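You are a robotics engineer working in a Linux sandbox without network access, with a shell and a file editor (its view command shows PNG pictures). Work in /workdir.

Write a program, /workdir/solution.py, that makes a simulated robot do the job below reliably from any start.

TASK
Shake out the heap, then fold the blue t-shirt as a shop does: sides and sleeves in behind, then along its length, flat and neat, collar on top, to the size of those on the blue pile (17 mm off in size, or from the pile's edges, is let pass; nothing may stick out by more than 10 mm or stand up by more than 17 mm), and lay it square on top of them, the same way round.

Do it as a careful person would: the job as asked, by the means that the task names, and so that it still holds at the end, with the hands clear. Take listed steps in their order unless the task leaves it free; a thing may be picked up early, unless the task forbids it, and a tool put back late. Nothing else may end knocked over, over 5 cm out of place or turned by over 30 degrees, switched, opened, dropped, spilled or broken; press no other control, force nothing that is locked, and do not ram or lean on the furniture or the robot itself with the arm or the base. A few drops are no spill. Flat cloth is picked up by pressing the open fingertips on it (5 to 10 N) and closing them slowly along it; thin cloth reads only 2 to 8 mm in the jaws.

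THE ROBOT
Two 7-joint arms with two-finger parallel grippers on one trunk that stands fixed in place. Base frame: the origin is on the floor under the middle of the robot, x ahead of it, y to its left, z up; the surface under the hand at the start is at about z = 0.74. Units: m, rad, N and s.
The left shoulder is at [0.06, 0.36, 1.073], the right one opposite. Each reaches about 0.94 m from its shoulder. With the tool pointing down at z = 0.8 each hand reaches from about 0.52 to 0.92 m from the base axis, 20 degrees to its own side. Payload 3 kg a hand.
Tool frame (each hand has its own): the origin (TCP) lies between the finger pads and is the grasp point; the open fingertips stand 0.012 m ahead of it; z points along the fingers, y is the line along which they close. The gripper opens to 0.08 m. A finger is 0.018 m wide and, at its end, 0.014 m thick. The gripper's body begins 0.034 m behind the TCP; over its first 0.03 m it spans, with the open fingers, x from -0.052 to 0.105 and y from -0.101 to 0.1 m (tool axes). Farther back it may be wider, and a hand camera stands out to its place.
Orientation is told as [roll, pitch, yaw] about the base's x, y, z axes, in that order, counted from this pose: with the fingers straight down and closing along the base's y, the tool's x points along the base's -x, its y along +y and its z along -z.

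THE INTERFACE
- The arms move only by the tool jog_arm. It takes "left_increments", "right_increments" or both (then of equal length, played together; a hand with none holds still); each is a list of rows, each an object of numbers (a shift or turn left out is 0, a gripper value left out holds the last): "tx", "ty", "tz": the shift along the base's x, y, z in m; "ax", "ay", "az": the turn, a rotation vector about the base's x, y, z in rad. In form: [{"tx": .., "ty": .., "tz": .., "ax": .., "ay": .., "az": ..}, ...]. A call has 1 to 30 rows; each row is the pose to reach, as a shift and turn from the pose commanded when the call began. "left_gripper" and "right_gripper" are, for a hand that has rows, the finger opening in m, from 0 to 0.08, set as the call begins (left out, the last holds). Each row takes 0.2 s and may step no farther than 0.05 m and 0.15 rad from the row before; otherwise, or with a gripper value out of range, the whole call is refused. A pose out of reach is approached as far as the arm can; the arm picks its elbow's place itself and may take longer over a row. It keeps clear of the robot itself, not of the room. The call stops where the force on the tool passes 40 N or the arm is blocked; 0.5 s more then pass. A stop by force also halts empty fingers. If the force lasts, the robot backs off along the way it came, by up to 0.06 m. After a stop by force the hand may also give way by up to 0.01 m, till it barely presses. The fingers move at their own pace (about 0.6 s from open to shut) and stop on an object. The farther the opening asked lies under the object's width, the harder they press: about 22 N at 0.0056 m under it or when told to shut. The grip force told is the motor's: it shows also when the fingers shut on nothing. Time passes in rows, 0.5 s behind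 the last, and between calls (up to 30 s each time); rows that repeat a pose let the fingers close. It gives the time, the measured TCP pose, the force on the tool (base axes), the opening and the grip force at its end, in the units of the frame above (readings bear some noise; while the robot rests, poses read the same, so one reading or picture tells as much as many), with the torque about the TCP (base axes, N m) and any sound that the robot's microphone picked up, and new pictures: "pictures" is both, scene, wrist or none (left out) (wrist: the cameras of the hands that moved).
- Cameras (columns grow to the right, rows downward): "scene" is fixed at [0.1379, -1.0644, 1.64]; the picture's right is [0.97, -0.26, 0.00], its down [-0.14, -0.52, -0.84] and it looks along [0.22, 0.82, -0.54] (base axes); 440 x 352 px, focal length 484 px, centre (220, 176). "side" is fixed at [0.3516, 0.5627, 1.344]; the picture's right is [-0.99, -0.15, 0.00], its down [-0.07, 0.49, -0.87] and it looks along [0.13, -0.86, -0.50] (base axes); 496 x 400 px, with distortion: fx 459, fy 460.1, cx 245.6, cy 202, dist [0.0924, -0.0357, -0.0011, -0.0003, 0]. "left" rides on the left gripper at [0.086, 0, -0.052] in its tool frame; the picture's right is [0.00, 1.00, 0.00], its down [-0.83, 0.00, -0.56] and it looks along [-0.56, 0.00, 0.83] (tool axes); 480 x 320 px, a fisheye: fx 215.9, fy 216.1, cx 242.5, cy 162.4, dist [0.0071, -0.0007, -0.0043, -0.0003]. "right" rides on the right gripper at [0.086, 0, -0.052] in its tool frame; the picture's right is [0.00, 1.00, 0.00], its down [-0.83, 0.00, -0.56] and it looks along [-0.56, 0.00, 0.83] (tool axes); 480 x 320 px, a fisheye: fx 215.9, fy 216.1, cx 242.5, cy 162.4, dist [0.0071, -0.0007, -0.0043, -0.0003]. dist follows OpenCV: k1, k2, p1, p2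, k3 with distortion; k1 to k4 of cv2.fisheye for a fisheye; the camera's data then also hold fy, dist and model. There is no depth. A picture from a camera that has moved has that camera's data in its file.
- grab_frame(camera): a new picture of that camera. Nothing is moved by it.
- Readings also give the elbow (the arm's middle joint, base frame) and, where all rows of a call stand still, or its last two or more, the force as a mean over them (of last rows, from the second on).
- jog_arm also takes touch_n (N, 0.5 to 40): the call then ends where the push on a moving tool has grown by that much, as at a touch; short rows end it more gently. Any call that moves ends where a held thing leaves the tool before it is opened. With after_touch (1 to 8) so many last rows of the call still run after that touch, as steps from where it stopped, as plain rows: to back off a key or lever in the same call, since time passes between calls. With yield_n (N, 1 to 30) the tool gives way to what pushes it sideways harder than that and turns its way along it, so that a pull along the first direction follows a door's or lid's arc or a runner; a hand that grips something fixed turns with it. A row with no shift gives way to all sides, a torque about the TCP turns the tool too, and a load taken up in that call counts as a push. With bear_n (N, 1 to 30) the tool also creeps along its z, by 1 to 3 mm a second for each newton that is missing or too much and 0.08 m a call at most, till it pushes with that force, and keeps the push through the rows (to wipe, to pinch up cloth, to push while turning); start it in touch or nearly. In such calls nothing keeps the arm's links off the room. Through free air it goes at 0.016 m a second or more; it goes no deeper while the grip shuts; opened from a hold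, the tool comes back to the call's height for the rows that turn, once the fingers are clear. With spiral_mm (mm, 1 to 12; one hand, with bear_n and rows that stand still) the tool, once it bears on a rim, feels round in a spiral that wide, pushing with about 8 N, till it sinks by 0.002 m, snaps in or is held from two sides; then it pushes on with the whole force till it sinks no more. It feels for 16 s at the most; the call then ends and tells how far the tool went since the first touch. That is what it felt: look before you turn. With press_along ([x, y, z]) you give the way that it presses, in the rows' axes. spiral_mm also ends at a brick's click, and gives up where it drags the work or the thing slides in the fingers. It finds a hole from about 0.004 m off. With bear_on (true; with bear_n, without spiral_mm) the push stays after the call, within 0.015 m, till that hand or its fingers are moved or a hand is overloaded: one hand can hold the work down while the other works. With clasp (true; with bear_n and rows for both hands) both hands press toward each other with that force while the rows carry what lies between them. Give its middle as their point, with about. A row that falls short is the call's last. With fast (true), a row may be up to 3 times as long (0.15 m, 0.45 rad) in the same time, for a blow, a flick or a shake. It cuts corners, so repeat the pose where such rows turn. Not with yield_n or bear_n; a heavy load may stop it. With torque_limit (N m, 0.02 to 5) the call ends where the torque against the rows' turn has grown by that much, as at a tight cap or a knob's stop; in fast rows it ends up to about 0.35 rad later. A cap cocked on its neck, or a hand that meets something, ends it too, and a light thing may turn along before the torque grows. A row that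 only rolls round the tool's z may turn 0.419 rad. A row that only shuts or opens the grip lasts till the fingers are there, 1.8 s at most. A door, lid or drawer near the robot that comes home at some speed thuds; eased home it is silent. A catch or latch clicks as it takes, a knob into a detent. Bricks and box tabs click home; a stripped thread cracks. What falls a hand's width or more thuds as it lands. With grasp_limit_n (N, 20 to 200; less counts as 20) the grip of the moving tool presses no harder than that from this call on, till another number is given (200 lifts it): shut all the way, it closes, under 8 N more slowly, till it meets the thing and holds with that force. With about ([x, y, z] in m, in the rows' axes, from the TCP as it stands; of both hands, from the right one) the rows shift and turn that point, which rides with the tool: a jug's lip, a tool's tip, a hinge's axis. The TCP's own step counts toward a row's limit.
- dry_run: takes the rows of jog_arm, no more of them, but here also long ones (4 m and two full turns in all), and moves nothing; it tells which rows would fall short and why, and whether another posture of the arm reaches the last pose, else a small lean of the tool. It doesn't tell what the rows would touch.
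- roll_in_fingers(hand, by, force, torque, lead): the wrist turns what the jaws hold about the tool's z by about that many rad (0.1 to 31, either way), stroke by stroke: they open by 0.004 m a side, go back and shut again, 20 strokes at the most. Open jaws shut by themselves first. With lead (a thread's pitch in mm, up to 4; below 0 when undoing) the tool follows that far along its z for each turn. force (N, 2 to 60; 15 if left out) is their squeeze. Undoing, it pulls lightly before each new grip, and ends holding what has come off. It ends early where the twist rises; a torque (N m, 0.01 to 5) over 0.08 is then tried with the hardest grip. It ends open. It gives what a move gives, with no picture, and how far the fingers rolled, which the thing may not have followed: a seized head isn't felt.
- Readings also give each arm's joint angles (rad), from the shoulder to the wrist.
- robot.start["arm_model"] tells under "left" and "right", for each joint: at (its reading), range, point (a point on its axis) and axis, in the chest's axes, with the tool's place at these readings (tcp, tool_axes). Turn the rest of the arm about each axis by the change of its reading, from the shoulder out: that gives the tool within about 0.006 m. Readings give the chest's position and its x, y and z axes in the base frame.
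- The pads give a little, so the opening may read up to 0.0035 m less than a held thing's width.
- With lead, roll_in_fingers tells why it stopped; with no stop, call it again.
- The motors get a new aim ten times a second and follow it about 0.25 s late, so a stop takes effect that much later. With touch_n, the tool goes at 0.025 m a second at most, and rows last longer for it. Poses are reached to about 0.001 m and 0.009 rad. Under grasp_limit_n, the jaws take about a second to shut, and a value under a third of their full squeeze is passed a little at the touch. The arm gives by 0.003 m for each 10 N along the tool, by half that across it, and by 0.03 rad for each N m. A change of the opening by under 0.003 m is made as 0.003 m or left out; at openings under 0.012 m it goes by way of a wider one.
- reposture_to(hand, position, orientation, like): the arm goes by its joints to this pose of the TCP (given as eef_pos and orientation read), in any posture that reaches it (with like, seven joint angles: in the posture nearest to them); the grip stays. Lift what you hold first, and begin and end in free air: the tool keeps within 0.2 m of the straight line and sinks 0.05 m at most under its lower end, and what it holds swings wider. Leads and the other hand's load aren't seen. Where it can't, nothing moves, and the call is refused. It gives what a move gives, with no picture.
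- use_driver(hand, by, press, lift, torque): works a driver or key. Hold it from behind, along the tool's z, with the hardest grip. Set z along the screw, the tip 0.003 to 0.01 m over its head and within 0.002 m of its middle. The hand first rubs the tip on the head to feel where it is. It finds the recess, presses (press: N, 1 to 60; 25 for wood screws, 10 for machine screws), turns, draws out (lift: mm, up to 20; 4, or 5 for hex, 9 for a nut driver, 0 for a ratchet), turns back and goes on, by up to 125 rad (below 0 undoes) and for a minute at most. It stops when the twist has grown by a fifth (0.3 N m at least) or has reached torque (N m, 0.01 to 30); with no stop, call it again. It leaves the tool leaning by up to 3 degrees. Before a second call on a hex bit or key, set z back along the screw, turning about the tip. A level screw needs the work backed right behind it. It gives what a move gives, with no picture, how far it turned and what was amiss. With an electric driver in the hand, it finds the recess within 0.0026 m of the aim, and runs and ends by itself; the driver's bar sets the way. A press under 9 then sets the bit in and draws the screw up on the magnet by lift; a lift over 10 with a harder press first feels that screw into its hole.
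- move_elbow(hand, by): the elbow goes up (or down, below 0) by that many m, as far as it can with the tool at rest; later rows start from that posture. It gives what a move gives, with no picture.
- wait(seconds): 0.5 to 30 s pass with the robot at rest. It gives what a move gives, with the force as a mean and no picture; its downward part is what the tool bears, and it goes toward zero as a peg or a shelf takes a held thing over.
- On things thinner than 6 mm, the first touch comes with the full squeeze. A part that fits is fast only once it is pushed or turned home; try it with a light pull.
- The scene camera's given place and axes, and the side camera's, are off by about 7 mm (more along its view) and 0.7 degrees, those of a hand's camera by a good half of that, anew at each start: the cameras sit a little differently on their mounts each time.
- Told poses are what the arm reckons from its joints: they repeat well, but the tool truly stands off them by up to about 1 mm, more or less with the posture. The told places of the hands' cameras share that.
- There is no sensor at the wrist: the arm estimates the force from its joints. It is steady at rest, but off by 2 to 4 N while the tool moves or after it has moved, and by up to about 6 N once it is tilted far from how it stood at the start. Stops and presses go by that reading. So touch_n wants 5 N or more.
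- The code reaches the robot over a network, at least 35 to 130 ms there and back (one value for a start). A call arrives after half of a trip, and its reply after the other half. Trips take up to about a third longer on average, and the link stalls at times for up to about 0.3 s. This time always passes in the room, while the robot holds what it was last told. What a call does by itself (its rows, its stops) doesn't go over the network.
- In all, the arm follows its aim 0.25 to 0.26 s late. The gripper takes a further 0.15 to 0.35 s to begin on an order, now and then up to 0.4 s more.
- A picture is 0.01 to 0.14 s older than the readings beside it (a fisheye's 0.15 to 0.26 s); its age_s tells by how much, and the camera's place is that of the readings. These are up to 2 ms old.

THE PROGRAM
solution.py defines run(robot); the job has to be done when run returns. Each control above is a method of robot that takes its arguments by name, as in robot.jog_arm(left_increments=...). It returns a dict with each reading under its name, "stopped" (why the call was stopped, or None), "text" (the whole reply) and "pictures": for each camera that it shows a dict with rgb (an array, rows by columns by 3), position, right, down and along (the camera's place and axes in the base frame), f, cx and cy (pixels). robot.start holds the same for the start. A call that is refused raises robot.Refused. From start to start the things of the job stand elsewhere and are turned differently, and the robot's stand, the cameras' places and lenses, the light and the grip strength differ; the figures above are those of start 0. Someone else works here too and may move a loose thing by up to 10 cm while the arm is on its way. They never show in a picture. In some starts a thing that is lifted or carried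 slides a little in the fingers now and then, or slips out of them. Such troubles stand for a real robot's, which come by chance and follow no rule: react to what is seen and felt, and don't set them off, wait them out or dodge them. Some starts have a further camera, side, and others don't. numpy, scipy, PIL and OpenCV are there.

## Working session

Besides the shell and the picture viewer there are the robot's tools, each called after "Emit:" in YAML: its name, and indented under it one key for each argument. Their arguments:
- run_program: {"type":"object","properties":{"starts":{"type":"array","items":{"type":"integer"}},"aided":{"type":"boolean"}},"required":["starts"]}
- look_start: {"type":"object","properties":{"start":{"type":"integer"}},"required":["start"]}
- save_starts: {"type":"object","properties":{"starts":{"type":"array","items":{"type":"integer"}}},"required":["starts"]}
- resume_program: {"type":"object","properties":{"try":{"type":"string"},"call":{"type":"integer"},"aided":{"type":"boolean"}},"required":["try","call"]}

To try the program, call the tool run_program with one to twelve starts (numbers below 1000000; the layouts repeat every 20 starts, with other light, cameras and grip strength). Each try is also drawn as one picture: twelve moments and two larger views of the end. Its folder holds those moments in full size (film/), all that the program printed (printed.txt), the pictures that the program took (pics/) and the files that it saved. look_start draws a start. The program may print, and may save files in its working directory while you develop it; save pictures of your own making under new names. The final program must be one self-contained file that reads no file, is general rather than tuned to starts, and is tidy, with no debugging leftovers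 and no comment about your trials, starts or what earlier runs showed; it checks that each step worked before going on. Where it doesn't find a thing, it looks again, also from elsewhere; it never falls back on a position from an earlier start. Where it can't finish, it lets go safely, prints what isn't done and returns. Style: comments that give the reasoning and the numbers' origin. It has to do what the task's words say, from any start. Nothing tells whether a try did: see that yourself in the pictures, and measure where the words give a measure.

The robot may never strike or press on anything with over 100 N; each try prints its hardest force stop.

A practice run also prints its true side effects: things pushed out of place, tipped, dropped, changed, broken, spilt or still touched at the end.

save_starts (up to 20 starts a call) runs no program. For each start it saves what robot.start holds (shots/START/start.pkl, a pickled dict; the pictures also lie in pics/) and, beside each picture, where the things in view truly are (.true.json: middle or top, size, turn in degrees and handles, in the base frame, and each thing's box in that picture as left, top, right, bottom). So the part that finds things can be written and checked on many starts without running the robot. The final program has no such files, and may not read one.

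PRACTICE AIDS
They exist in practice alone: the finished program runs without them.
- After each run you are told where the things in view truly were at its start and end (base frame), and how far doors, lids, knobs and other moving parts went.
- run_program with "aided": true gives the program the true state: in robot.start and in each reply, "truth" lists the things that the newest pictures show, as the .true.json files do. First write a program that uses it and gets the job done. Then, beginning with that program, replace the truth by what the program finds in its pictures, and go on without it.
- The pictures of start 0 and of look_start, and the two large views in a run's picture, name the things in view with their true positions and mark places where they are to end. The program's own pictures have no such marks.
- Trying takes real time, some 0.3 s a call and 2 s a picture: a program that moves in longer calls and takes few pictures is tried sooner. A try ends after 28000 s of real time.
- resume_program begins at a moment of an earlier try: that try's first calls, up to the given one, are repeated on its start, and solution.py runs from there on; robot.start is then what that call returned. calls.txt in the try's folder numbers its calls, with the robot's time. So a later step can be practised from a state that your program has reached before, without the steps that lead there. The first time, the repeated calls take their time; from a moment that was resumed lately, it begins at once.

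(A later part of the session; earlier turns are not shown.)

```bash
cd /workdir; wc -l src/*.py; cat src/d_job.py
```

```text
  236 src/a_arms.py
  278 src/b_eyes.py
  160 src/c_shape.py
  766 src/d_job.py
 1440 total

# -------------------------------------------------------------------------------------- the job

CLEAR = TABLE + 0.19    # hands pass over the heap (0.13 m) and all other things at this height
FINGERTIP = 0.012       # the fingertips stand this far ahead of the TCP, from the task
DIAGONAL = 0.455        # a cuff and the other cuff, or the far hem corner, held this far apart are not yet taut
NARROW = -0.24          # the splay that keeps the wrists apart when the fingers are 0.15 m from each other
PATIENCE = 1300         # s, time for three tries; after that a poor fold is finished rather than undone


class Job:
    def __init__(self, robot):
        self.arms = Arms(robot)
        self.error = {hand: np.zeros(6) for hand in HANDS}     # of the cameras' mounts
        self.pile = self.table = None
        self.middle = 0.05      # y of the middle of the free stretch of table, till it has been seen
        self.twist = {}         # of each hand that shares the shirt, against the line between them
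        self.missed = []        # places on the heap's rim where the jaws came up empty
        self.laid = None        # the way that the hands went when they last laid the shirt down
        self.covered = False    # whether the shirt may be lying on the pile
        self.faults = []        # what was let pass, for want of time to begin anew

    def require(self, fine, fault):
        if fine:
            return
        if self.arms.state["time"] < PATIENCE:
            raise Setback(fault)
        self.faults.append(fault)

    # -------------------------------------------------------------------------------- looking

    def picture(self, hand):
        return self.arms.call("grab_frame", camera=hand)["pictures"][hand]

    def rise(self, hands=HANDS):
        low = [hand for hand in hands if self.arms.pose(hand)[2] < CLEAR - 0.02]
        if not low:
            return
        try:
            self.arms.dash(self.arms.level(low, CLEAR))
        except Setback:     # one arm is in the other's way, and each has room toward its own side
            self.arms.move({hand: self.arms.level([hand], CLEAR)[hand] + [0, 0.1 * SIDE[hand], 0, 0, 0, 0] for hand in low})

    @staticmethod
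    def parked(hand):
        return pose_at((0.45, 0.42 * SIDE[hand]), 1.08)

    def go(self, goals, opening=0.08):
        """Takes empty hands to poses well over the table, by way of their own sides if they get in each other's way."""
        self.rise(goals)
        try:
            self.arms.dash(goals, opening=opening, rest=1)
        except Setback:
            for hand in goals:
                try:
                    self.arms.dash({hand: np.r_[self.parked(hand)[:3], self.arms.pose(hand)[3:]]})
                except Setback:
                    pass    # the other hand may have to leave first
            for hand in goals:
                self.arms.straighten_elbow(hand, always=True)
            self.arms.dash({hand: self.parked(hand) for hand in goals}, goals, opening=opening, rest=1)

    def find_pile(self):
        """Looks for the emblem on top of the pile, from one place after another."""
        top = self.pile.top if self.pile else TABLE + 0.04      # two folded shirts, till it is measured
        places = [self.pile.emblem + [0.05, 0]] if self.pile else []
        for place in places + [(0.5, -0.33), (0.55, -0.5), (0.5, -0.1), (0.62, -0.3)]:
            self.go({"right": camera_over(place, 1.22), "left": self.parked("left")})
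            picture = self.picture("right")
            emblem = View(picture, self.error["right"], top).emblem_near(place, 0.25)
            if emblem is not None:
                return np.r_[emblem, top], picture
        raise GiveUp("the blue pile was not found")

    def calibrate(self):
        """Finds how the hand cameras truly sit, from the pile's emblem as seen from several sides.

        Their given places are some 4 mm and 0.4 degrees off, which is a third of all that the fold
        may miss by. The error turns with the hand while the emblem stays, so both can be solved for.
        """
        for _ in range(3):
            emblem, picture = self.find_pile()
            pictures = [("right", picture)]
            # Offset from the emblem, height, yaw and tilt: near and far, and from opposite sides.
            for hand, offset, z, yaw, tilt in (
                    ("right", (0.03, 0.0), 1.0, 0.0, 0.2), ("right", (0.15, -0.06), 1.1, 1.5, 0.3),
                    ("right", (0.1, -0.02), 1.0, 2.9, 0.6), ("right", (0.1, -0.02), 1.25, 2.9, 0.35),
                    ("left", (0.0, 0.28), 1.05, 0.0, 0.25), ("left", (0.0, 0.27), 1.03, -1.57, 0.9),
                    ("left", (0.05, 0.25), 1.1, -3.0, 0.4)):
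                aside = pose_at((0.45, min(emblem[1] - 0.12, -0.42)), 1.08) if hand == "left" else self.parked("left")
                if pictures[-1][0] != hand:
                    self.go({OTHER[hand]: aside})
                try:
                    self.go({hand: camera_over(emblem[:2] + offset, z, yaw, tilt)})
                except Setback:
                    pass    # a picture from where the hand got to serves as well
                pictures.append((hand, self.picture(hand)))

            sights = []
            for hand, picture in pictures:
                seen_at = View(picture, np.zeros(6), emblem[2]).emblem_near(emblem[:2], 0.15)
                if seen_at is not None:
                    sights.append((HANDS.index(hand), picture, project(picture, np.r_[seen_at, emblem[2]], np.zeros(6))))

            def misfit(unknowns):
                errors = unknowns[3:].reshape(2, 6)
                pixels = [project(picture, unknowns[:3], errors[index]) - pixel for index, picture, pixel in sights]
                # Each is weighed by its spread: 0.4 px, and 2.5 mm and 0.0045 rad about each axis.
                return np.r_[np.ravel(pixels) / 0.4, np.ravel(errors / np.repeat([0.0025, 0.0045], 3))]
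            fit = least_squares(misfit, np.r_[emblem, np.zeros(12)], x_scale=0.003)
            # A worse fit than 2 px means that the pile was moved meanwhile.
            if len(sights) >= 6 and np.abs(fit.fun[:-12]).max() < 5:
                self.error = dict(zip(HANDS, fit.x[3:].reshape(2, 6)))
                return fit.x[:3]
        raise GiveUp("the hand cameras could not be checked against the pile")

    def measure_pile(self, emblem):
        """From close above, where the top shirt hides the flanks of those beneath."""
        for _ in range(3):
            self.go({"right": camera_over(emblem[:2] + [0.03, 0], 1.08, tilt=0.2), "left": self.parked("left")})
            view = View(self.picture("right"), self.error["right"], emblem[2])
            seen_at = view.emblem_near(emblem[:2], 0.15)
            if seen_at is not None and np.linalg.norm(seen_at - emblem[:2]) < 0.02:
                self.pile = Pile(view, seen_at)
                return
            emblem = self.find_pile()[0] if seen_at is None else np.r_[seen_at, emblem[2]]
        raise Setback("the pile could not be measured")

    @property
    def width(self):
        """Of the folded shirt: midway between the top shirt's and that of the whole pile, which is 0.012 m more."""
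        return self.pile.width + 0.005

    @property
    def strip_width(self):
        """With only its sides folded in; their rounded edges then flatten and spread by about 0.009 m."""
        return self.width - 0.009

    @property
    def length(self):
        """Of the folded shirt; the whole pile is 0.016 m longer than its top shirt shows."""
        return self.pile.length + 0.008

    def look(self, apart=0.3):
        """Maps the table anew with both cameras, and from more places if the shirt is not all in view.

        The cameras stand just beyond the open shirt's cuffs, so nothing there hides bare table from them.
        """
        x = min(self.table.edge + 0.24, 0.53) if self.table else 0.5
        views = []
        for tilt, spread in ((0.28, apart), (0.6, 0.22), (0.1, 0.36)):
            self.go({hand: camera_over((x, self.middle + spread * SIDE[hand]), 1.22, tilt=tilt) for hand in HANDS})
            for hand in HANDS:
                self.arms.straighten_elbow(hand)
            pictures = {hand: self.picture(hand) for hand in HANDS}
            views += [View(pictures[hand], self.error[hand], TABLE + 0.003) for hand in HANDS]
            if len(views) == 2 and not self.covered:
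                emblem = View(pictures["right"], self.error["right"], self.pile.top).emblem_near(self.pile.emblem, 0.13)
                if emblem is not None and np.linalg.norm(emblem - self.pile.emblem) > 0.005:
                    self.measure_pile(np.r_[emblem, self.pile.top])
                if self.table is None:
                    continue    # the first map has to reach the wall
            self.table = Table(views, self.pile, self.table)
            if self.table.whole:
                break
        if self.table.shirt is None and not self.covered:
            raise Setback("the shirt was not found")

    def site(self):
        """The hem's frame for folding: collar at the table's front edge, where both hands reach all of the shirt."""
        room = [0.095, 0, 0, 0.025, 0, 0, 0]    # a hand needs its half width at the hem; a cuff can be pushed in
        corners = np.c_[SHIRT, room + room[-2::-1]]
        between = (SHIRT + np.roll(SHIRT, 1, axis=0)) / 2
        x = self.table.edge + 0.035 + COLLAR_TIP[1]
        places = [Frame((x, y), (-1, 0)) for y in sorted(np.arange(-0.2, 0.2, 0.005), key=abs)]
        return self.table.best_place(places, np.vstack([corners, np.pad(between, ((0, 0), (0, 1)))]))

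    # -------------------------------------------------------------------------------- handling

    def pinch_pose(self, hand, xy, yaw, opening, beside=None):
        """A pose with both fingertips on the table at xy, as near to this yaw and to upright as room and reach allow."""
        # The line of closing matters more than the camera's side.
        choices = [(abs(np.sin(turn)) + 0.2 * abs(turn) + abs(pitch), turn, pitch)
                   for turn in np.radians(np.arange(-180, 180, 15)) for pitch in np.arange(-0.48, 0.5, 0.08)]
        for _, turn, pitch in sorted(choices):
            turned = unwound(hand, xy, yaw + turn)
            pose = pose_at(xy, TABLE + FINGERTIP, turned, pitch * heading(turned))
            if wrist_limited(hand, xy, turned) != turned or not NEAREST < wrist_distance(hand, pose) < FARTHEST:
                continue
            if self.table.has_room_for(pose, opening) and (beside is None or hands_gap(pose, beside) > 0.05):
                return pose
        raise Setback(f"no room for the {hand} hand at the cloth")

    def approach(self, poses, opening):
        """Brings hands over these poses, and an idle one out of their way."""
        goals = {hand: np.r_[pose[:2], CLEAR, pose[3:]] for hand, pose in poses.items()}
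        goals.update({hand: self.parked(hand) for hand in HANDS if hand not in poses and not self.arms.holds(hand)})
        self.go(goals, opening)

    def bear_down(self, poses, thickness, force=7):
        """Presses the fingertips on cloth of this thickness; 7 N is midway in the task's 5 to 10."""
        self.arms.move({hand: pose + [0, 0, thickness + 0.007, 0, 0, 0] for hand, pose in poses.items()})
        self.arms.follow({hand: [self.arms.pose(hand)] * 4 for hand in poses}, bear_n=force)

    def pat(self, spots, opening, thickness):
        """Presses cloth down to this thickness at one set of poses after another; pressed, it stays flat."""
        self.approach(spots[0], opening)
        # Each height comes twice, so that the arm gets there and does not drag the cloth on a cut corner.
        self.arms.move(*({hand: pose + [0, 0, thickness + lift, 0, 0, 0] for hand, pose in poses.items()}
                         for poses in spots for lift in (0.04, 0.04, 0, 0, 0.04, 0.04)), step=0.047)

    def pinch(self, poses, opening, thickness=0.0):
        """Picks up flat cloth by closing the pressed fingertips along it."""
        arms = self.arms
        self.approach(poses, opening)
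        self.bear_down(poses, thickness)
        try:
            arms.stay(poses, opening=0, bear_n=7, grasp_limit_n=60)
        except Setback:     # a fingertip has caught on the bare table; the hand has eased off since
            arms.stay(poses, opening=0, grasp_limit_n=60)
        self.check_hold(poses)

    def check_hold(self, hands):
        for hand in hands:
            if not self.arms.holds(hand):
                raise Setback(f"the {hand} hand has no cloth in it")

    def pair_poses(self, left, right):
        """Poses for two corners with the cameras turned outward, so that the shirt will hang square between the jaws."""
        if arms_gap({"left": left, "right": right}) < 0.11:     # the robot keeps its arms about 0.09 m apart
            raise Setback("the arms would have to cross")
        course = bearing(left - right) - QUARTER
        pose = self.pinch_pose("left", left, course - QUARTER, 0.035)
        return {"left": pose, "right": self.pinch_pose("right", right, course + QUARTER, 0.035, beside=pose)}

    def pinch_pair(self, pairs):
        """Takes the first of these pairs of tips, one for each hand, that can be got at; False if there is none."""
        shirt = thick_part(self.table.shirt)
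        # A tip that lies against something can still be taken farther in.
        for pair, radii in itertools.product(pairs, ((0.028, 0.028), (0.028, 0.05), (0.05, 0.028), (0.07, 0.07))):
            try:
                poses = self.pair_poses(*(just_inside(shirt, pair[hand], radius) for hand, radius in zip(HANDS, radii)))
            except Setback:
                continue
            self.pinch(poses, 0.035)
            self.note_twist()
            return True
        return False

    def shared_hold(self):
        """Where both hands are, as [x, y, z, course, span]; the left hand is on the left of the course."""
        left, right = (self.arms.pose(hand)[:3] for hand in HANDS)
        return np.r_[(left + right) / 2, wrap(bearing(left - right) - QUARTER), np.linalg.norm((left - right)[:2])]

    def note_twist(self):
        course = self.shared_hold()[3]
        self.twist = {hand: self.arms.pose(hand)[3] - course for hand in HANDS}

    def hold_poses(self, hold, splay=0.0):
        """Both hands' poses for a shared hold; splay points their fingers away from each other, or below 0 together."""
        poses = {}
        for hand in HANDS:
            outward = SIDE[hand] * leftward(heading(hold[3]))
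            xy = hold[:2] + hold[4] / 2 * outward
            poses[hand] = pose_at(xy, hold[2], wrist_limited(hand, xy, hold[3] + self.twist[hand]), splay * outward)
        return poses

    def carry(self, *holds, splay=0.0, **options):
        """Moves both hands through shared holds, in legs short enough to keep the span while they turn."""
< truncated lines 276-513 >
            try:
                self.look()
                self.middle = self.site().origin[1]
                shirt, corners, pairs = self.table.shirt, [], []
                hem = None if shirt is None else find_hem(shirt)
                face_up = hem and shows_front(shirt, self.table.white, hem)
                if hem:
                    frame = None if face_up else self.make_ready(hem)
                    if frame:
                        return frame
                    corners = [sided_tips(self.table.shirt, hem, face_up, tip_of) for tip_of in (hem_corner, cuff_tip)]
                    pairs = corners[1:]
                elif lays_left and shirt is not None and area(shirt) > 0.05:    # a heap covers 0.03 m^2
                    pairs = loose_pairs(shirt, self.laid)
                if setbacks < 2 and (face_up and self.turn_over(corners[0]) or lays_left and self.lay_by_cuffs(pairs)):
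                    lays_left = max(lays_left - 1, 0)
                else:
                    self.shake_out([choice for tips in corners for choice in sorted(
                        tips.items(), key=lambda choice: np.linalg.norm(from_shoulder(*choice)))])
                    lays_left = 4
                setbacks = 0
            except Setback:
                setbacks += 1
                self.let_go()
        raise GiveUp("the shirt could not be spread out")

    # ------------------------------------------------------------------------------- folding

    def track(self, frame, folds):
        """Looks again, and gives the frame of the partly folded shirt as it lies now."""
        self.look()
        frame, misfit = settle(self.table.shirt, frame, firm_edges(folds))
        if np.median(np.abs(misfit)) > 0.008:
            raise Setback("the shirt no longer lies as it was folded")
        return frame

    def arc(self, ends):
        """Takes pinched cloth over to the poses ends, on half an ellipse: low, so that the rest stays lying."""
        angles = np.linspace(0, np.pi, 17)[1:]
        paths = {}
        for hand, end in ends.items():
            start = self.arms.pose(hand)
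            rise = 0.3 * np.linalg.norm((end - start)[:2])
            paths[hand] = [start + (end - start) * (1 - np.cos(angle)) / 2 + [0, 0, rise * np.sin(angle), 0, 0, 0]
                           for angle in angles]
        self.arms.follow(paths)
        self.check_hold(ends)

    def square_pinch(self, frame, side, place):
        """A pose at place that closes square to the side folds, within 37 degrees; None if there is no room for one.

        A ridge that is pinched up across the fold would be too stiff to turn over.
        """
        yaw = bearing(-frame.along)
        with suppress(Setback):
            pose = self.pinch_pose(self.hand_for(frame, side), place, yaw, 0.03)
            return pose if abs(np.sin(pose[3] - yaw)) < 0.6 else None

    def push_in(self, frame, side):
        """Slides a sleeve inward under the fingertips if a hand has no room at its cuff; False if it has."""
        shirt, hand, inward = self.table.shirt, self.hand_for(frame, side), -side * frame.across
        tip = cuff_tip(shirt, frame, side)
        for way in np.arange(0, 0.065, 0.008):
            if self.square_pinch(frame, side, just_inside(shirt, tip) + way * inward) is not None:
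                break
        if way == 0:
            return False
        pose = self.pinch_pose(hand, just_inside(shirt, tip, 0.08), bearing(-inward), 0.025)
        self.approach({hand: pose}, 0.025)
        self.bear_down({hand: pose}, 0, force=5)
        self.arms.move(self.arms.shifted([hand], np.r_[(way + 0.008) * inward, 0]), step=0.015, rest=1, bear_n=5)
        self.arms.move(self.arms.shifted([hand], (0, 0, 0.07)))
        return True

    def fold_over(self, frame, tip, home, line, height):
        """Takes a tip of the cloth, which lay at home (u, v) when flat, to its mirror image in the line at u = line.

        It is also pulled 0.012 m toward the collar, which keeps the side seam taut and so the fold straight.
        """
        side = np.sign(home[0])
        hand = self.hand_for(frame, side)
        for radius in np.arange(0.028, 0.125, 0.012):   # farther in, if there is no room at the tip
            pose = self.square_pinch(frame, side, just_inside(self.table.shirt, tip, radius))
            if pose is not None:
                break
        else:
            raise Setback("no room for a hand at the shirt's side")
        self.pinch({hand: pose}, 0.03)
        u, v = frame.local(frame.at(*home) + pose[:2] - tip)
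        self.arc({hand: pose_at(frame.at(2 * side * line - u, v + 0.012), TABLE + height, pose[3])})
        self.release([hand], -0.015 * side * frame.across)

    def smooth_tip(self, hand, back, thickness):
        """The pinch has left a tip crumpled, this far back from the hand; shut jaws pressed on it and opened spread it."""
        pose = self.arms.pose(hand)
        self.arms.stay([hand], opening=0)
        self.bear_down({hand: pose_at(pose[:2] + back, TABLE + FINGERTIP, pose[3])}, thickness, force=5)
        self.arms.follow({hand: [self.arms.pose(hand)] * 4}, opening=0.04, bear_n=5)
        self.arms.move(self.arms.shifted([hand], (0, 0, 0.07)))

    def fold_hem(self, frame, side, line, folds):
        """A corner that lies turned in is taken to the same place as a flat one; a narrower flap would spring back."""
        corner = hem_corner(self.table.shirt, frame, side)
        self.fold_over(frame, corner, (side * HEM_CORNER[0], frame.local(corner)[1]), line, 0.028)
        return self.track(frame, folds)

    def fold_side(self, frame, side, folds):
        """Folds in one side, by its hem corner and then by its sleeve; gives the shirt's frame after that.

        The pinch takes up cloth, which brings the fold 0.014 m inside the line that the hand is
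        mirrored in, and 0.02 m at the hem. That is left a little narrower, to hide under the collar half.
        """
        goal, height = self.strip_width / 2, 0.033
        if folds:   # the second fold makes up for what the first has missed by, and ends on top of its sleeve
            goal -= np.clip(np.median(folds[-side][COLLAR_HALF]) - goal, -0.01, 0.01)
            height += 0.006
        folds[side] = None
        hem_line = min(goal, self.strip_width / 2) + 0.014

        def cuff_reach():
            return abs(frame.local(cuff_tip(self.table.shirt, frame, side))[0])
        reach = cuff_reach()
        frame = self.fold_hem(frame, side, hem_line, folds)
        # A sleeve may lie askew or slack, so only a tip that stays turned in counts as shorter. Its end is
        # put 0.019 m toward the hem, which tapers the shoulders by the 0.01 m that they flare on the pile.
        cuff = side * min(max(reach, cuff_reach()), CUFF_TIP[0] + 0.005), CUFF_TIP[1] - 0.019
        if self.push_in(frame, side):
            frame = self.track(frame, folds)
        self.fold_over(frame, cuff_tip(self.table.shirt, frame, side), cuff, goal + 0.014, height)
        self.smooth_tip(self.hand_for(frame, side), 0.01 * side * frame.across, height - 0.028)
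        frame = self.track(frame, folds)
        if flank(self.table.shirt, frame, side, STATIONS[:2]).max() > goal + 0.025:     # the hem corner has sprung back
            frame = self.fold_hem(frame, side, hem_line, folds)
        folds[side] = flank(self.table.shirt, frame, side, STATIONS)
        return frame

    def fold_sides(self, frame):
        """Folds both sides onto the back; gives the frame of the strip's middle line, and its width."""
        folds = {}
        for side in (1, -1):
            frame = self.fold_side(frame, side, folds)
        axis, flanks = strip_axis(self.table.shirt, frame)
        widths = flanks.sum(axis=0)[COLLAR_HALF]
        self.require(np.abs(widths - self.strip_width).max() < 0.015, "the shirt is not folded to the pile's width")
        self.require(flanks.max() < np.median(widths) / 2 + 0.012, "a side of the shirt is not folded straight")
        return axis, np.median(widths)

    def poses_across(self, middle, course, width):
        """Both hands' poses on the table near the two sides of the folded shirt, the jaws closing along its length."""
        self.twist = {hand: -SIDE[hand] * QUARTER for hand in HANDS}
        span = max(width - 0.032, 0.15)     # any nearer, and the wrists would meet
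        return self.hold_poses(np.r_[middle, TABLE + FINGERTIP, course, span], -0.1)

    def fold_length(self, frame, width):
        """Creases the strip's sides, takes it by the shoulders and lays its collar half over the hem half."""
        course = bearing(-frame.along)
        self.pat([self.poses_across(frame.at(0, v), course, width) for v in (0.09, 0.24)], 0.06, 0.006)
        self.pinch(self.poses_across(frame.at(0, SHOULDER_TOP[1]), course, width), 0.04, 0.005)
        span = self.shared_hold()[4]
        # Measured on the cloth: the fold comes 0.019 m nearer the hem than the line that the hands are
        # mirrored in and takes up 0.014 m; on the side that was folded in first it comes nearer still.
        line = COLLAR_TIP[1] - self.length + 0.005
        end = np.r_[frame.at(0, 2 * line - SHOULDER_TOP[1]), TABLE + 0.04, course - 0.09, span]
        self.arc(self.hold_poses(end, NARROW))
        self.release(HANDS, -0.02 * frame.along)

    # ------------------------------------------------------------------------------ stacking

    def inspect_packet(self, frame):
        """Checks the folded shirt; gives the frame at the middle of its fold, pointing to the collar, and its width."""
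        self.look(apart=0.16)       # from more nearly above, as the packet is thick
        rim = outline(self.table.shirt)
        u, v = frame.local(rim)
        edge = (np.abs(u) < 0.065) & (v > 0.12)
        if not edge.any() or v.max() > 0.26:
            raise Setback("the shirt is not folded along its length")
        slope, offset = np.polyfit(u[edge], v[edge], 1)
        fold = Frame(frame.at(0, offset), slope * frame.across - frame.along)
        left, right = (flank(self.table.shirt, fold, side, (0.03, 0.05, 0.07)).mean() for side in (1, -1))
        fold = Frame(fold.at((left - right) / 2, 0), fold.along)

        if area(self.table.white & self.table.shirt) < 0.002:   # a third of the emblem
            raise Setback("the folded shirt does not show its front")
        # The collar lies rumpled till the shirt has hung once more, so the length is taken from where the fold is.
        self.require(abs(COLLAR_TIP[1] - 0.014 - offset - self.length) < 0.012, "the shirt is not folded to the pile's length")
        # Hung by a skewed fold, the two halves would swing apart by twice its angle.
        self.require(abs(slope) < 0.1, "the fold across the shirt is askew")
        self.require(np.ptp(fold.local(rim)[0]) < self.width + 0.023, "something sticks out of the folded shirt")
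        return fold, left + right

    def emblem_on_pile(self, height):
        """A view by the right hand's camera at this height over the pile, and the emblem in it or None."""
        view = View(self.picture("right"), self.error["right"], self.pile.top + height)
        return view, view.emblem_near(self.pile.emblem, 0.13)

    def stack(self, fold, width):
        """Lifts the packet by its fold, so that both halves hang straight, and lays it on the pile collar first."""
        self.measure_pile(np.r_[self.pile.emblem, self.pile.top])
        self.pinch(self.poses_across(fold.at(0, 0.017), bearing(fold.along), width), 0.04, 0.007)
        start = self.shared_hold()
        self.carry(*(start + np.r_[0.17 * (1 - np.cos(angle)) * fold.along, 0.3 * np.sin(angle), 0, 0]
                     for angle in np.linspace(0, QUARTER, 8)[1:]), splay=NARROW, step=0.03)

        def hold(v, height):    # the pile's ridges stand 0.006 m over its emblem
            return np.r_[self.pile.at(0, v), self.pile.top + 0.006 + height, bearing(self.pile.along), start[4]]
        self.covered, self.laid = True, None
        self.carry(hold(0.1, 0.27), hold(0.112, 0.222), splay=NARROW, step=0.02, rest=4)
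        emblem = self.emblem_on_pile(0)[1]
        if emblem is not None and np.linalg.norm(emblem - self.pile.emblem) > 0.012:
            self.covered = False
            raise Setback("the pile has been moved")
        # The collar, 0.21 m under the hands, lands in its place, and a 45 degree slope from there
        # leaves no slack. Once patted flat, the fold lies 0.028 m behind the fingers.
        self.carry(hold(0.028 - self.length / 2, 0.03), splay=NARROW, step=0.02)
        self.release(HANDS)
        # Two pats side by side put the fingertips 0.047 m apart across the shirt; pressed, it is 0.017 m thick.
        yaw = unwound("right", self.pile.origin, bearing(self.pile.along))
        self.pat([{"right": pose_at(self.pile.at(u * (-1) ** row, v), self.pile.top + FINGERTIP, yaw)}
                  for row, v in enumerate(np.arange(-0.09, 0.08, 0.04)) for u in (-0.023, 0.023)], 0.08, 0.017)

    def inspect_stack(self):
        """Checks from above that the shirt lies on the pile like the one under it."""
        pile = self.pile
        self.go({"right": camera_over(pile.origin, 1.12, tilt=0.2), "left": self.parked("left")})
        view, emblem = self.emblem_on_pile(0.02)
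        self.require(emblem is not None and np.linalg.norm(emblem - pile.emblem) < 0.035,
                     "the shirt does not lie on the pile with its front in place")
        cloth = blobs(view.cloth & (np.linalg.norm(MAP_XY - pile.origin, axis=-1) < 0.22), 0)
        u, v = pile.local(outline(cloth[0])) if cloth else (np.inf, np.inf)
        self.require(max(np.max(np.abs(u)) - self.width / 2, np.max(np.abs(v)) - self.length / 2) < 0.018,
                     "the shirt stands out over the pile's edge")

    def do(self):
        """Any step that goes wrong leaves the shirt on the table, and the job begins anew from there."""
        self.measure_pile(self.calibrate())
        for _ in range(5):
            try:
                frame, width = self.fold_sides(self.spread_out())
                self.fold_length(frame, width)
                self.stack(*self.inspect_packet(frame))
                return self.inspect_stack()
            except Setback as setback:
                print(f"Beginning anew: {setback}.")
                self.faults.clear()
                self.let_go()
        raise GiveUp("no fold came out right")


def run(robot):
    job = Job(robot)
    try:
        job.do()
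        print("Not fully done: " + "; ".join(job.faults) + "." if job.faults else "The shirt lies folded on the pile.")
    except (Setback, GiveUp) as reason:
        print(f"Not done: the shirt is not folded on the pile, because {reason}.")
        with suppress(Setback):
            job.let_go()
    with suppress(Setback):
        job.go({hand: job.parked(hand) for hand in HANDS})
```

View /workdir/view/m.png

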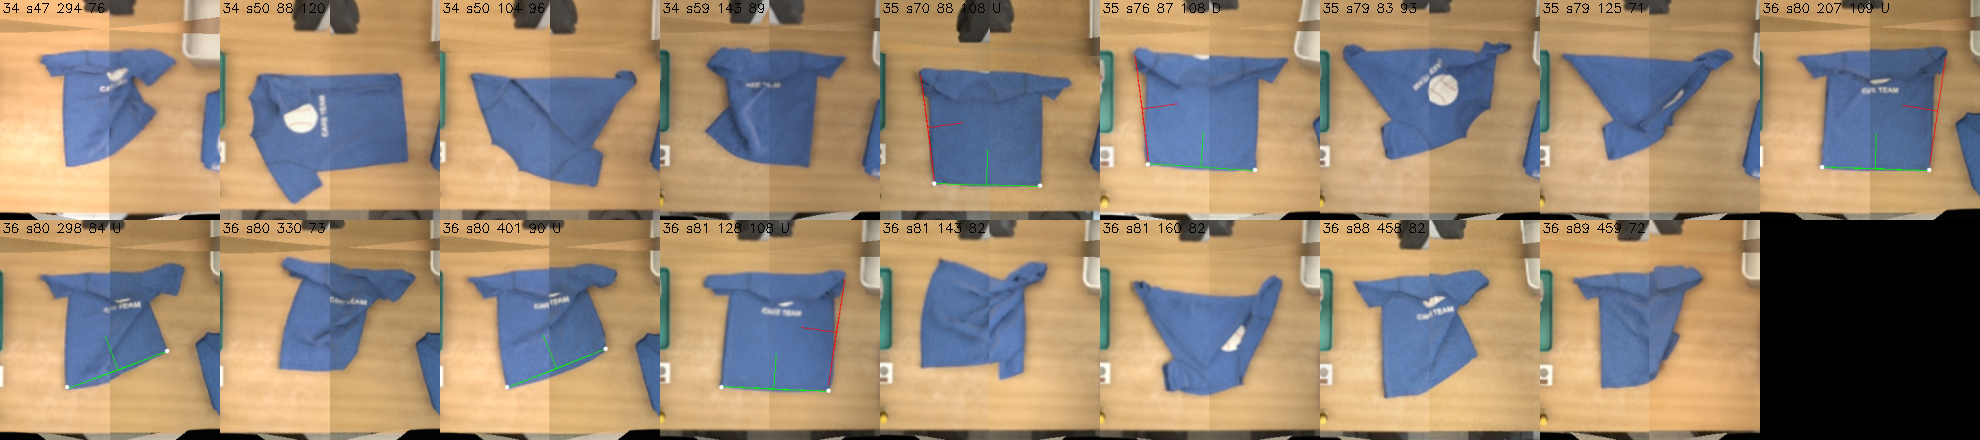

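```bash
cd /workdir; sed -n 270,520p src/d_job.py
```

```text
        waypoints, last = [], self.shared_hold()
        for hold in map(np.asarray, holds):
            legs = int(np.ceil(abs(hold[3] - last[3]) / 0.25 + 1e-9))
            waypoints += [self.hold_poses(last + (hold - last) * (leg + 1) / legs, splay) for leg in range(legs)]
            last = hold
        self.arms.move(*waypoints, **options)
        self.check_hold(HANDS)

    def shake(self, hands):
        up, down = self.arms.shifted(hands, (0, 0, 0)), self.arms.shifted(hands, (0, 0, -0.08))
        self.arms.follow({hand: [down[hand], up[hand]] * 3 + [up[hand]] for hand in hands}, fast=True)
        self.check_hold(hands)

    def stretch(self, most):
        """Draws the hands apart to this span, or till the cloth between them is just straight; gives the span."""
        self.carry(np.r_[self.shared_hold()[:4], most], step=0.01, touch_n=6)
        if self.arms.state["stopped"]:      # at 6 N the knit and the arms have given 0.026 m
            self.carry(self.shared_hold() - [0, 0, 0, 0, 0.026])
        return self.shared_hold()[4]

    def release(self, hands, onward=(0, 0), lift=0.008):
        """Opens the jaws and strokes the pinched bit flat in the direction onward, then lifts off."""
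        self.arms.stay(hands, opening=0.03)
        stroke = [(0.25, lift), (0.6, lift), (1, lift)] if np.any(onward) else []
        self.arms.move(*(self.arms.shifted(hands, np.r_[np.multiply(onward, share), up])
                         for share, up in stroke + [(1, 0.012), (1, 0.03), (1, 0.07)]))

    def let_go(self):
        """Puts down whatever is held, on the free part of the table, and opens the hands."""
        holding = [hand for hand in HANDS if self.arms.holds(hand) and self.arms.pose(hand)[2] > TABLE + 0.06]
        try:
            if holding:
                idle = {hand: self.parked(hand) for hand in HANDS if hand not in holding}
                if idle:
                    self.go(idle)
                here = np.mean([self.arms.pose(hand)[:3] for hand in holding], axis=0)
                shift = np.r_[self.table.edge + 0.22, self.middle, max(here[2], TABLE + 0.4)] - here
                self.arms.move(self.arms.shifted(holding, shift * [0, 0, 1]), self.arms.shifted(holding, shift))
                self.arms.move(self.arms.level(holding, TABLE + 0.1))
        except Setback:
            pass    # then it is let go where it is
        self.arms.stay(HANDS, opening=0.04)
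        self.rise()

    # --------------------------------------------------------------------------- shaking out

    def pinch_tip(self, choices):
        """Takes the first of these (hand, tip of the shirt) that there is room for; gives that hand."""
        shirt = thick_part(self.table.shirt)
        centre = MAP_XY[shirt].mean(axis=0)
        for hand, tip in sorted(choices, key=lambda choice: sum(np.linalg.norm(choice[1] - place) < 0.04
                                                                for place in self.missed)):
            try:
                pose = self.pinch_pose(hand, just_inside(shirt, tip), bearing(centre - tip), 0.045)
            except Setback:
                continue
            self.missed.append(tip)
            self.pinch({hand: pose}, 0.045)
            self.missed.pop()
            return hand
        raise Setback("no edge of the shirt can be reached")

    def pinch_off_pile(self):
        """Takes a shirt that lies wholly on the pile by its middle; gives the hand that has it."""
        place = self.pile.origin
        self.pinch({"right": pose_at(place, self.pile.top + FINGERTIP, unwound("right", place, 0))}, 0.045, 0.02)
        self.arms.move(self.arms.level(["right"], TABLE + 0.5))     # straight up, so as not to drag the pile
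        return "right"

    def trail(self, hand):
        """Shakes the shirt from one hand and draws it down along the table like a rope, lowest point first."""
        x, side = self.table.edge + 0.2, SIDE[hand]
        start, end = (x, self.middle - 0.17 * side), (x, self.middle + 0.24 * side)
        self.go({OTHER[hand]: pose_at((0.4, -0.52 * side), 1.1)})
        here = self.arms.pose(hand)
        # No point of the shirt is farther than 0.52 m from another.
        self.arms.move({hand: pose_at(here, max(here[2], TABLE + 0.3), here[3])},
                       {hand: pose_at(start, TABLE + 0.55, -side * QUARTER)}, step=0.045, turn=0.14)
        self.shake([hand])
        self.arms.move({hand: pose_at(end, TABLE + 0.13, -side * QUARTER, (0, -0.25 * side))}, step=0.045)
        self.check_hold([hand])

    def pinch_far_end(self, hand):
        """Takes the end of the trailed shirt that is farthest from the other hand: a hem corner or a cuff."""
        holder = self.arms.pose(OTHER[hand])
        for x in (holder[0] + 0.04, holder[0] + 0.12):
            self.go({hand: camera_over((x, self.middle + 0.18 * SIDE[hand]), 1.15)})
            shirt = shirt_in([View(self.picture(hand), self.error[hand], TABLE + 0.005)], self.pile)
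            if shirt is not None:
                rim = outline(shirt)
                rim = rim[SIDE[hand] * (rim[:, 1] - holder[1]) > 0.12]
                if len(rim):
                    tip = rim[np.argmax(np.linalg.norm(rim - holder[:2], axis=1))]
                    pose = self.pinch_pose(hand, just_inside(shirt, tip), bearing(holder[:2] - tip), 0.045, holder)
                    return self.pinch({hand: pose}, 0.045)
        raise Setback("the end of the trailed shirt was not found")

    def hang(self, span):
        """Lifts the shirt in both hands and shakes it, so high that it would swing over all things if one lost it."""
        hold = self.shared_hold()
        low = np.r_[hold[:2], max(hold[2], TABLE + 0.1), hold[3], min(hold[4], span)]
        half = np.r_[(hold[:2] + [self.table.edge + 0.14, self.middle]) / 2, TABLE + 0.27, hold[3] / 3, low[4]]
        self.carry(low, half, np.r_[self.table.edge + 0.12, self.middle, TABLE + 0.6, 0, low[4]], step=0.045)
        self.shake(HANDS)

    def laying_holds(self, end, span):
        """The last two holds of a lay and the hands' splay, as low and as near to the frame end as there is room.

        The hands may have to splay to keep their cameras over other things; past 0.3 rad the wrists would meet.
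        """
        options = itertools.product(np.arange(-0.06, 0.07, 0.015), (0, -0.02, -0.04), (0.022, 0.032, 0.045, 0.065), (0, 0.15, 0.3))
        for u, v, height, splay in sorted(options, key=lambda option: np.abs(option) @ [1, 1, 1, 0.03]):
            holds = [np.r_[end.at(u, v + run), TABLE + height, bearing(end.along), span] for run in (-0.04, 0, 0.02)]
            if all(self.table.has_room_for(within_reach(hand, pose), 0.03)
                   for hold in holds for hand, pose in self.hold_poses(hold, splay).items()):
                return holds[:2], splay
        raise Setback("no room for the hands to lay the shirt down")

    def lay(self, end, span, length):
        """Draws the hanging shirt down along a 45 degree slope, so that this length of it lies flat behind the hands.

        The hands finish at the frame end, heading along it. The last 0.04 m are level, which pulls
        out any slack, and 0.02 m more stroke the pinched tips flat.
        """
        holds, splay = self.laying_holds(end, span)
        drop = TABLE + length - holds[0][2]
        self.carry(holds[0] + np.r_[-drop * end.along, drop, 0, 0], splay=splay, rest=2)
        self.carry(*holds, splay=splay, step=0.03)
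        self.release(HANDS, 0.02 * end.along, lift=0.004)
        self.laid = end.along

    def shake_out(self, corners=()):
        """From any tangle to the shirt laid out double along its diagonal.

        The lowest point of a hanging shirt is a hem corner or a cuff, and hung from that, the
        lowest is the cuff or corner opposite. Where corners are known, as (hand, tip), it begins
        with one; each side of the shirt then stays with its hand from here to the folding site.
        """
        shirt = self.table.shirt
        hand = self.pinch_off_pile() if shirt is None else self.pinch_tip([*corners, *rim_tips(shirt)])
        for turn in range(1 if corners else 0, 5):
            self.trail(hand)
            self.covered = False
            hand = OTHER[hand]
            self.pinch_far_end(hand)
            self.note_twist()
            if turn > 0:
                self.hang(0.33)
                span = self.stretch(DIAGONAL)
                if span > 0.4 or turn == 4:     # no nearer pair of corners spans that much
                    break
            self.arms.stay([OTHER[hand]], opening=0.06)
            self.arms.move(self.arms.shifted([OTHER[hand]], (0, -0.05 * SIDE[hand], 0.05)))
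        self.shake(HANDS)
        # Either end may be the cuff; the other cuff then lies 0.31 m behind the line, off its middle.
        shape = [(side * u, v, room) for side in (1, -1)
                 for u, v, room in ((0.25, 0, 0.06), (0.11, -0.31, 0.07), (0.2, -0.15, 0))]
        places = [Frame((self.table.edge + x, self.middle + y), heading(course))
                  for course in (0, 0.2, -0.2, 0.4, -0.4, 0.55, -0.55) for x in (0.36, 0.38, 0.4, 0.34)
                  for y in np.arange(-0.08, 0.08, 0.01)]
        self.lay(self.table.best_place(places, shape), span, 0.31)

    def lay_by_cuffs(self, pairs):
        """Hangs the shirt by its cuffs, which opens it, and lays it down with the hem toward the robot."""
        if not self.pinch_pair(pairs):
            return False
        self.hang(0.40)
        span = self.stretch(DIAGONAL)
        # It hangs only as far as the cuffs are from the hem; a lesser span means that it is held otherwise.
        self.lay(Frame((min(self.table.edge + 0.43, 0.72), self.middle), (1, 0)), span, 0.34 if span > 0.4 else 0.38)
        return True

    def turn_over(self, corners):
        """Hangs a shirt that lies face up by its hem corners and lays it face down on the folding site.

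        As it is lifted, its sleeves droop toward its back. So they end on top if they curl, where
        they can be swept open; without the turn they would end underneath, out of reach.
        """
        if not self.pinch_pair([corners]):
            return False
        self.hang(0.29)
        span = self.stretch(0.302)      # the hem's width, less what lies beyond the fingers
        self.lay(Frame(self.site().origin - [0.015, 0], (1, 0)), span, 0.41)
        return True

    @staticmethod
    def hand_for(frame, side):
        return "left" if side * frame.across[1] > 0 else "right"

    def open_sleeve(self, frame, side):
        """Sweeps outward just over a sleeve, which unrolls its end if that has curled over onto it."""
        hand, start = self.hand_for(frame, side), frame.at(side * 0.12, 0.325)
        course = unit(side * frame.across - 0.45 * frame.along)     # square to the line that a sleeve curls along
        for length in (0.11, 0.09, 0.07):
            try:    # the room is checked 0.015 m farther out, for the cloth that the fingers push along
                pose = self.pinch_pose(hand, start + (length + 0.015) * course, bearing(-course), 0.025)
            except Setback:
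                continue
            begin, end = (np.r_[start + run * course, pose[2] + 0.008, pose[3:]] for run in (0, length))
            self.approach({hand: begin}, 0.025)
            self.arms.move({hand: begin})
            self.arms.move({hand: end}, {hand: end + [0, 0, 0.04, 0, 0, 0]}, step=0.015)
            return

    def flat_frame(self, frame):
        """The frame of the open shirt, if its body lies flat on the folding site."""
        frame, misfit = settle(self.table.shirt, frame, firm_edges({}))
        site = self.site()
        on_site = np.linalg.norm(frame.at(0, 0.2) - site.at(0, 0.2)) < 0.05 and frame.along @ site.along > 0.97
        flat = np.percentile(np.abs(misfit), 90) < 0.008 and np.abs(misfit).max() < 0.02
        hem_open = all(frame.local(hem_corner(self.table.shirt, frame, side))[1] < 0.02 for side in (1, -1))
        return frame if on_site and flat and hem_open else None

    def make_ready(self, frame):
        """Opens the sleeves of a shirt that lies face down; gives its frame if it can then be folded as it lies."""
        # A tip that stays turned in by up to 0.03 m is no thicker than the pinch leaves it anyway.
        for sweeps_left, turned_in in ((2, 0.012), (1, 0.028), (0, 0.028)):
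            frame = self.flat_frame(frame)
            if frame is None:
                break
            curled = [side for side in (1, -1)
                      if abs(frame.local(cuff_tip(self.table.shirt, frame, side))[0]) < CUFF_TIP[0] - turned_in]
            if not curled:
                return frame
            if sweeps_left:
                for side in curled:
                    self.open_sleeve(frame, side)
                self.look()
        return None

    def spread_out(self):
        """Works on the shirt till it lies open and face down on the folding site; gives its frame there.

        It goes from a heap to doubled, to open and face up, to face down; after each step it is
        looked at, and the next is chosen from how it lies.
        """
        lays_left, setbacks = 0, 0
        for _ in range(24):
            try:
                self.look()
                self.middle = self.site().origin[1]
                shirt, corners, pairs = self.table.shirt, [], []
                hem = None if shirt is None else find_hem(shirt)
                face_up = hem and shows_front(shirt, self.table.white, hem)
                if hem:
                    frame = None if face_up else self.make_ready(hem)
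                    if frame:
                        return frame
                    corners = [sided_tips(self.table.shirt, hem, face_up, tip_of) for tip_of in (hem_corner, cuff_tip)]
                    pairs = corners[1:]
                elif lays_left and shirt is not None and area(shirt) > 0.05:    # a heap covers 0.03 m^2
```

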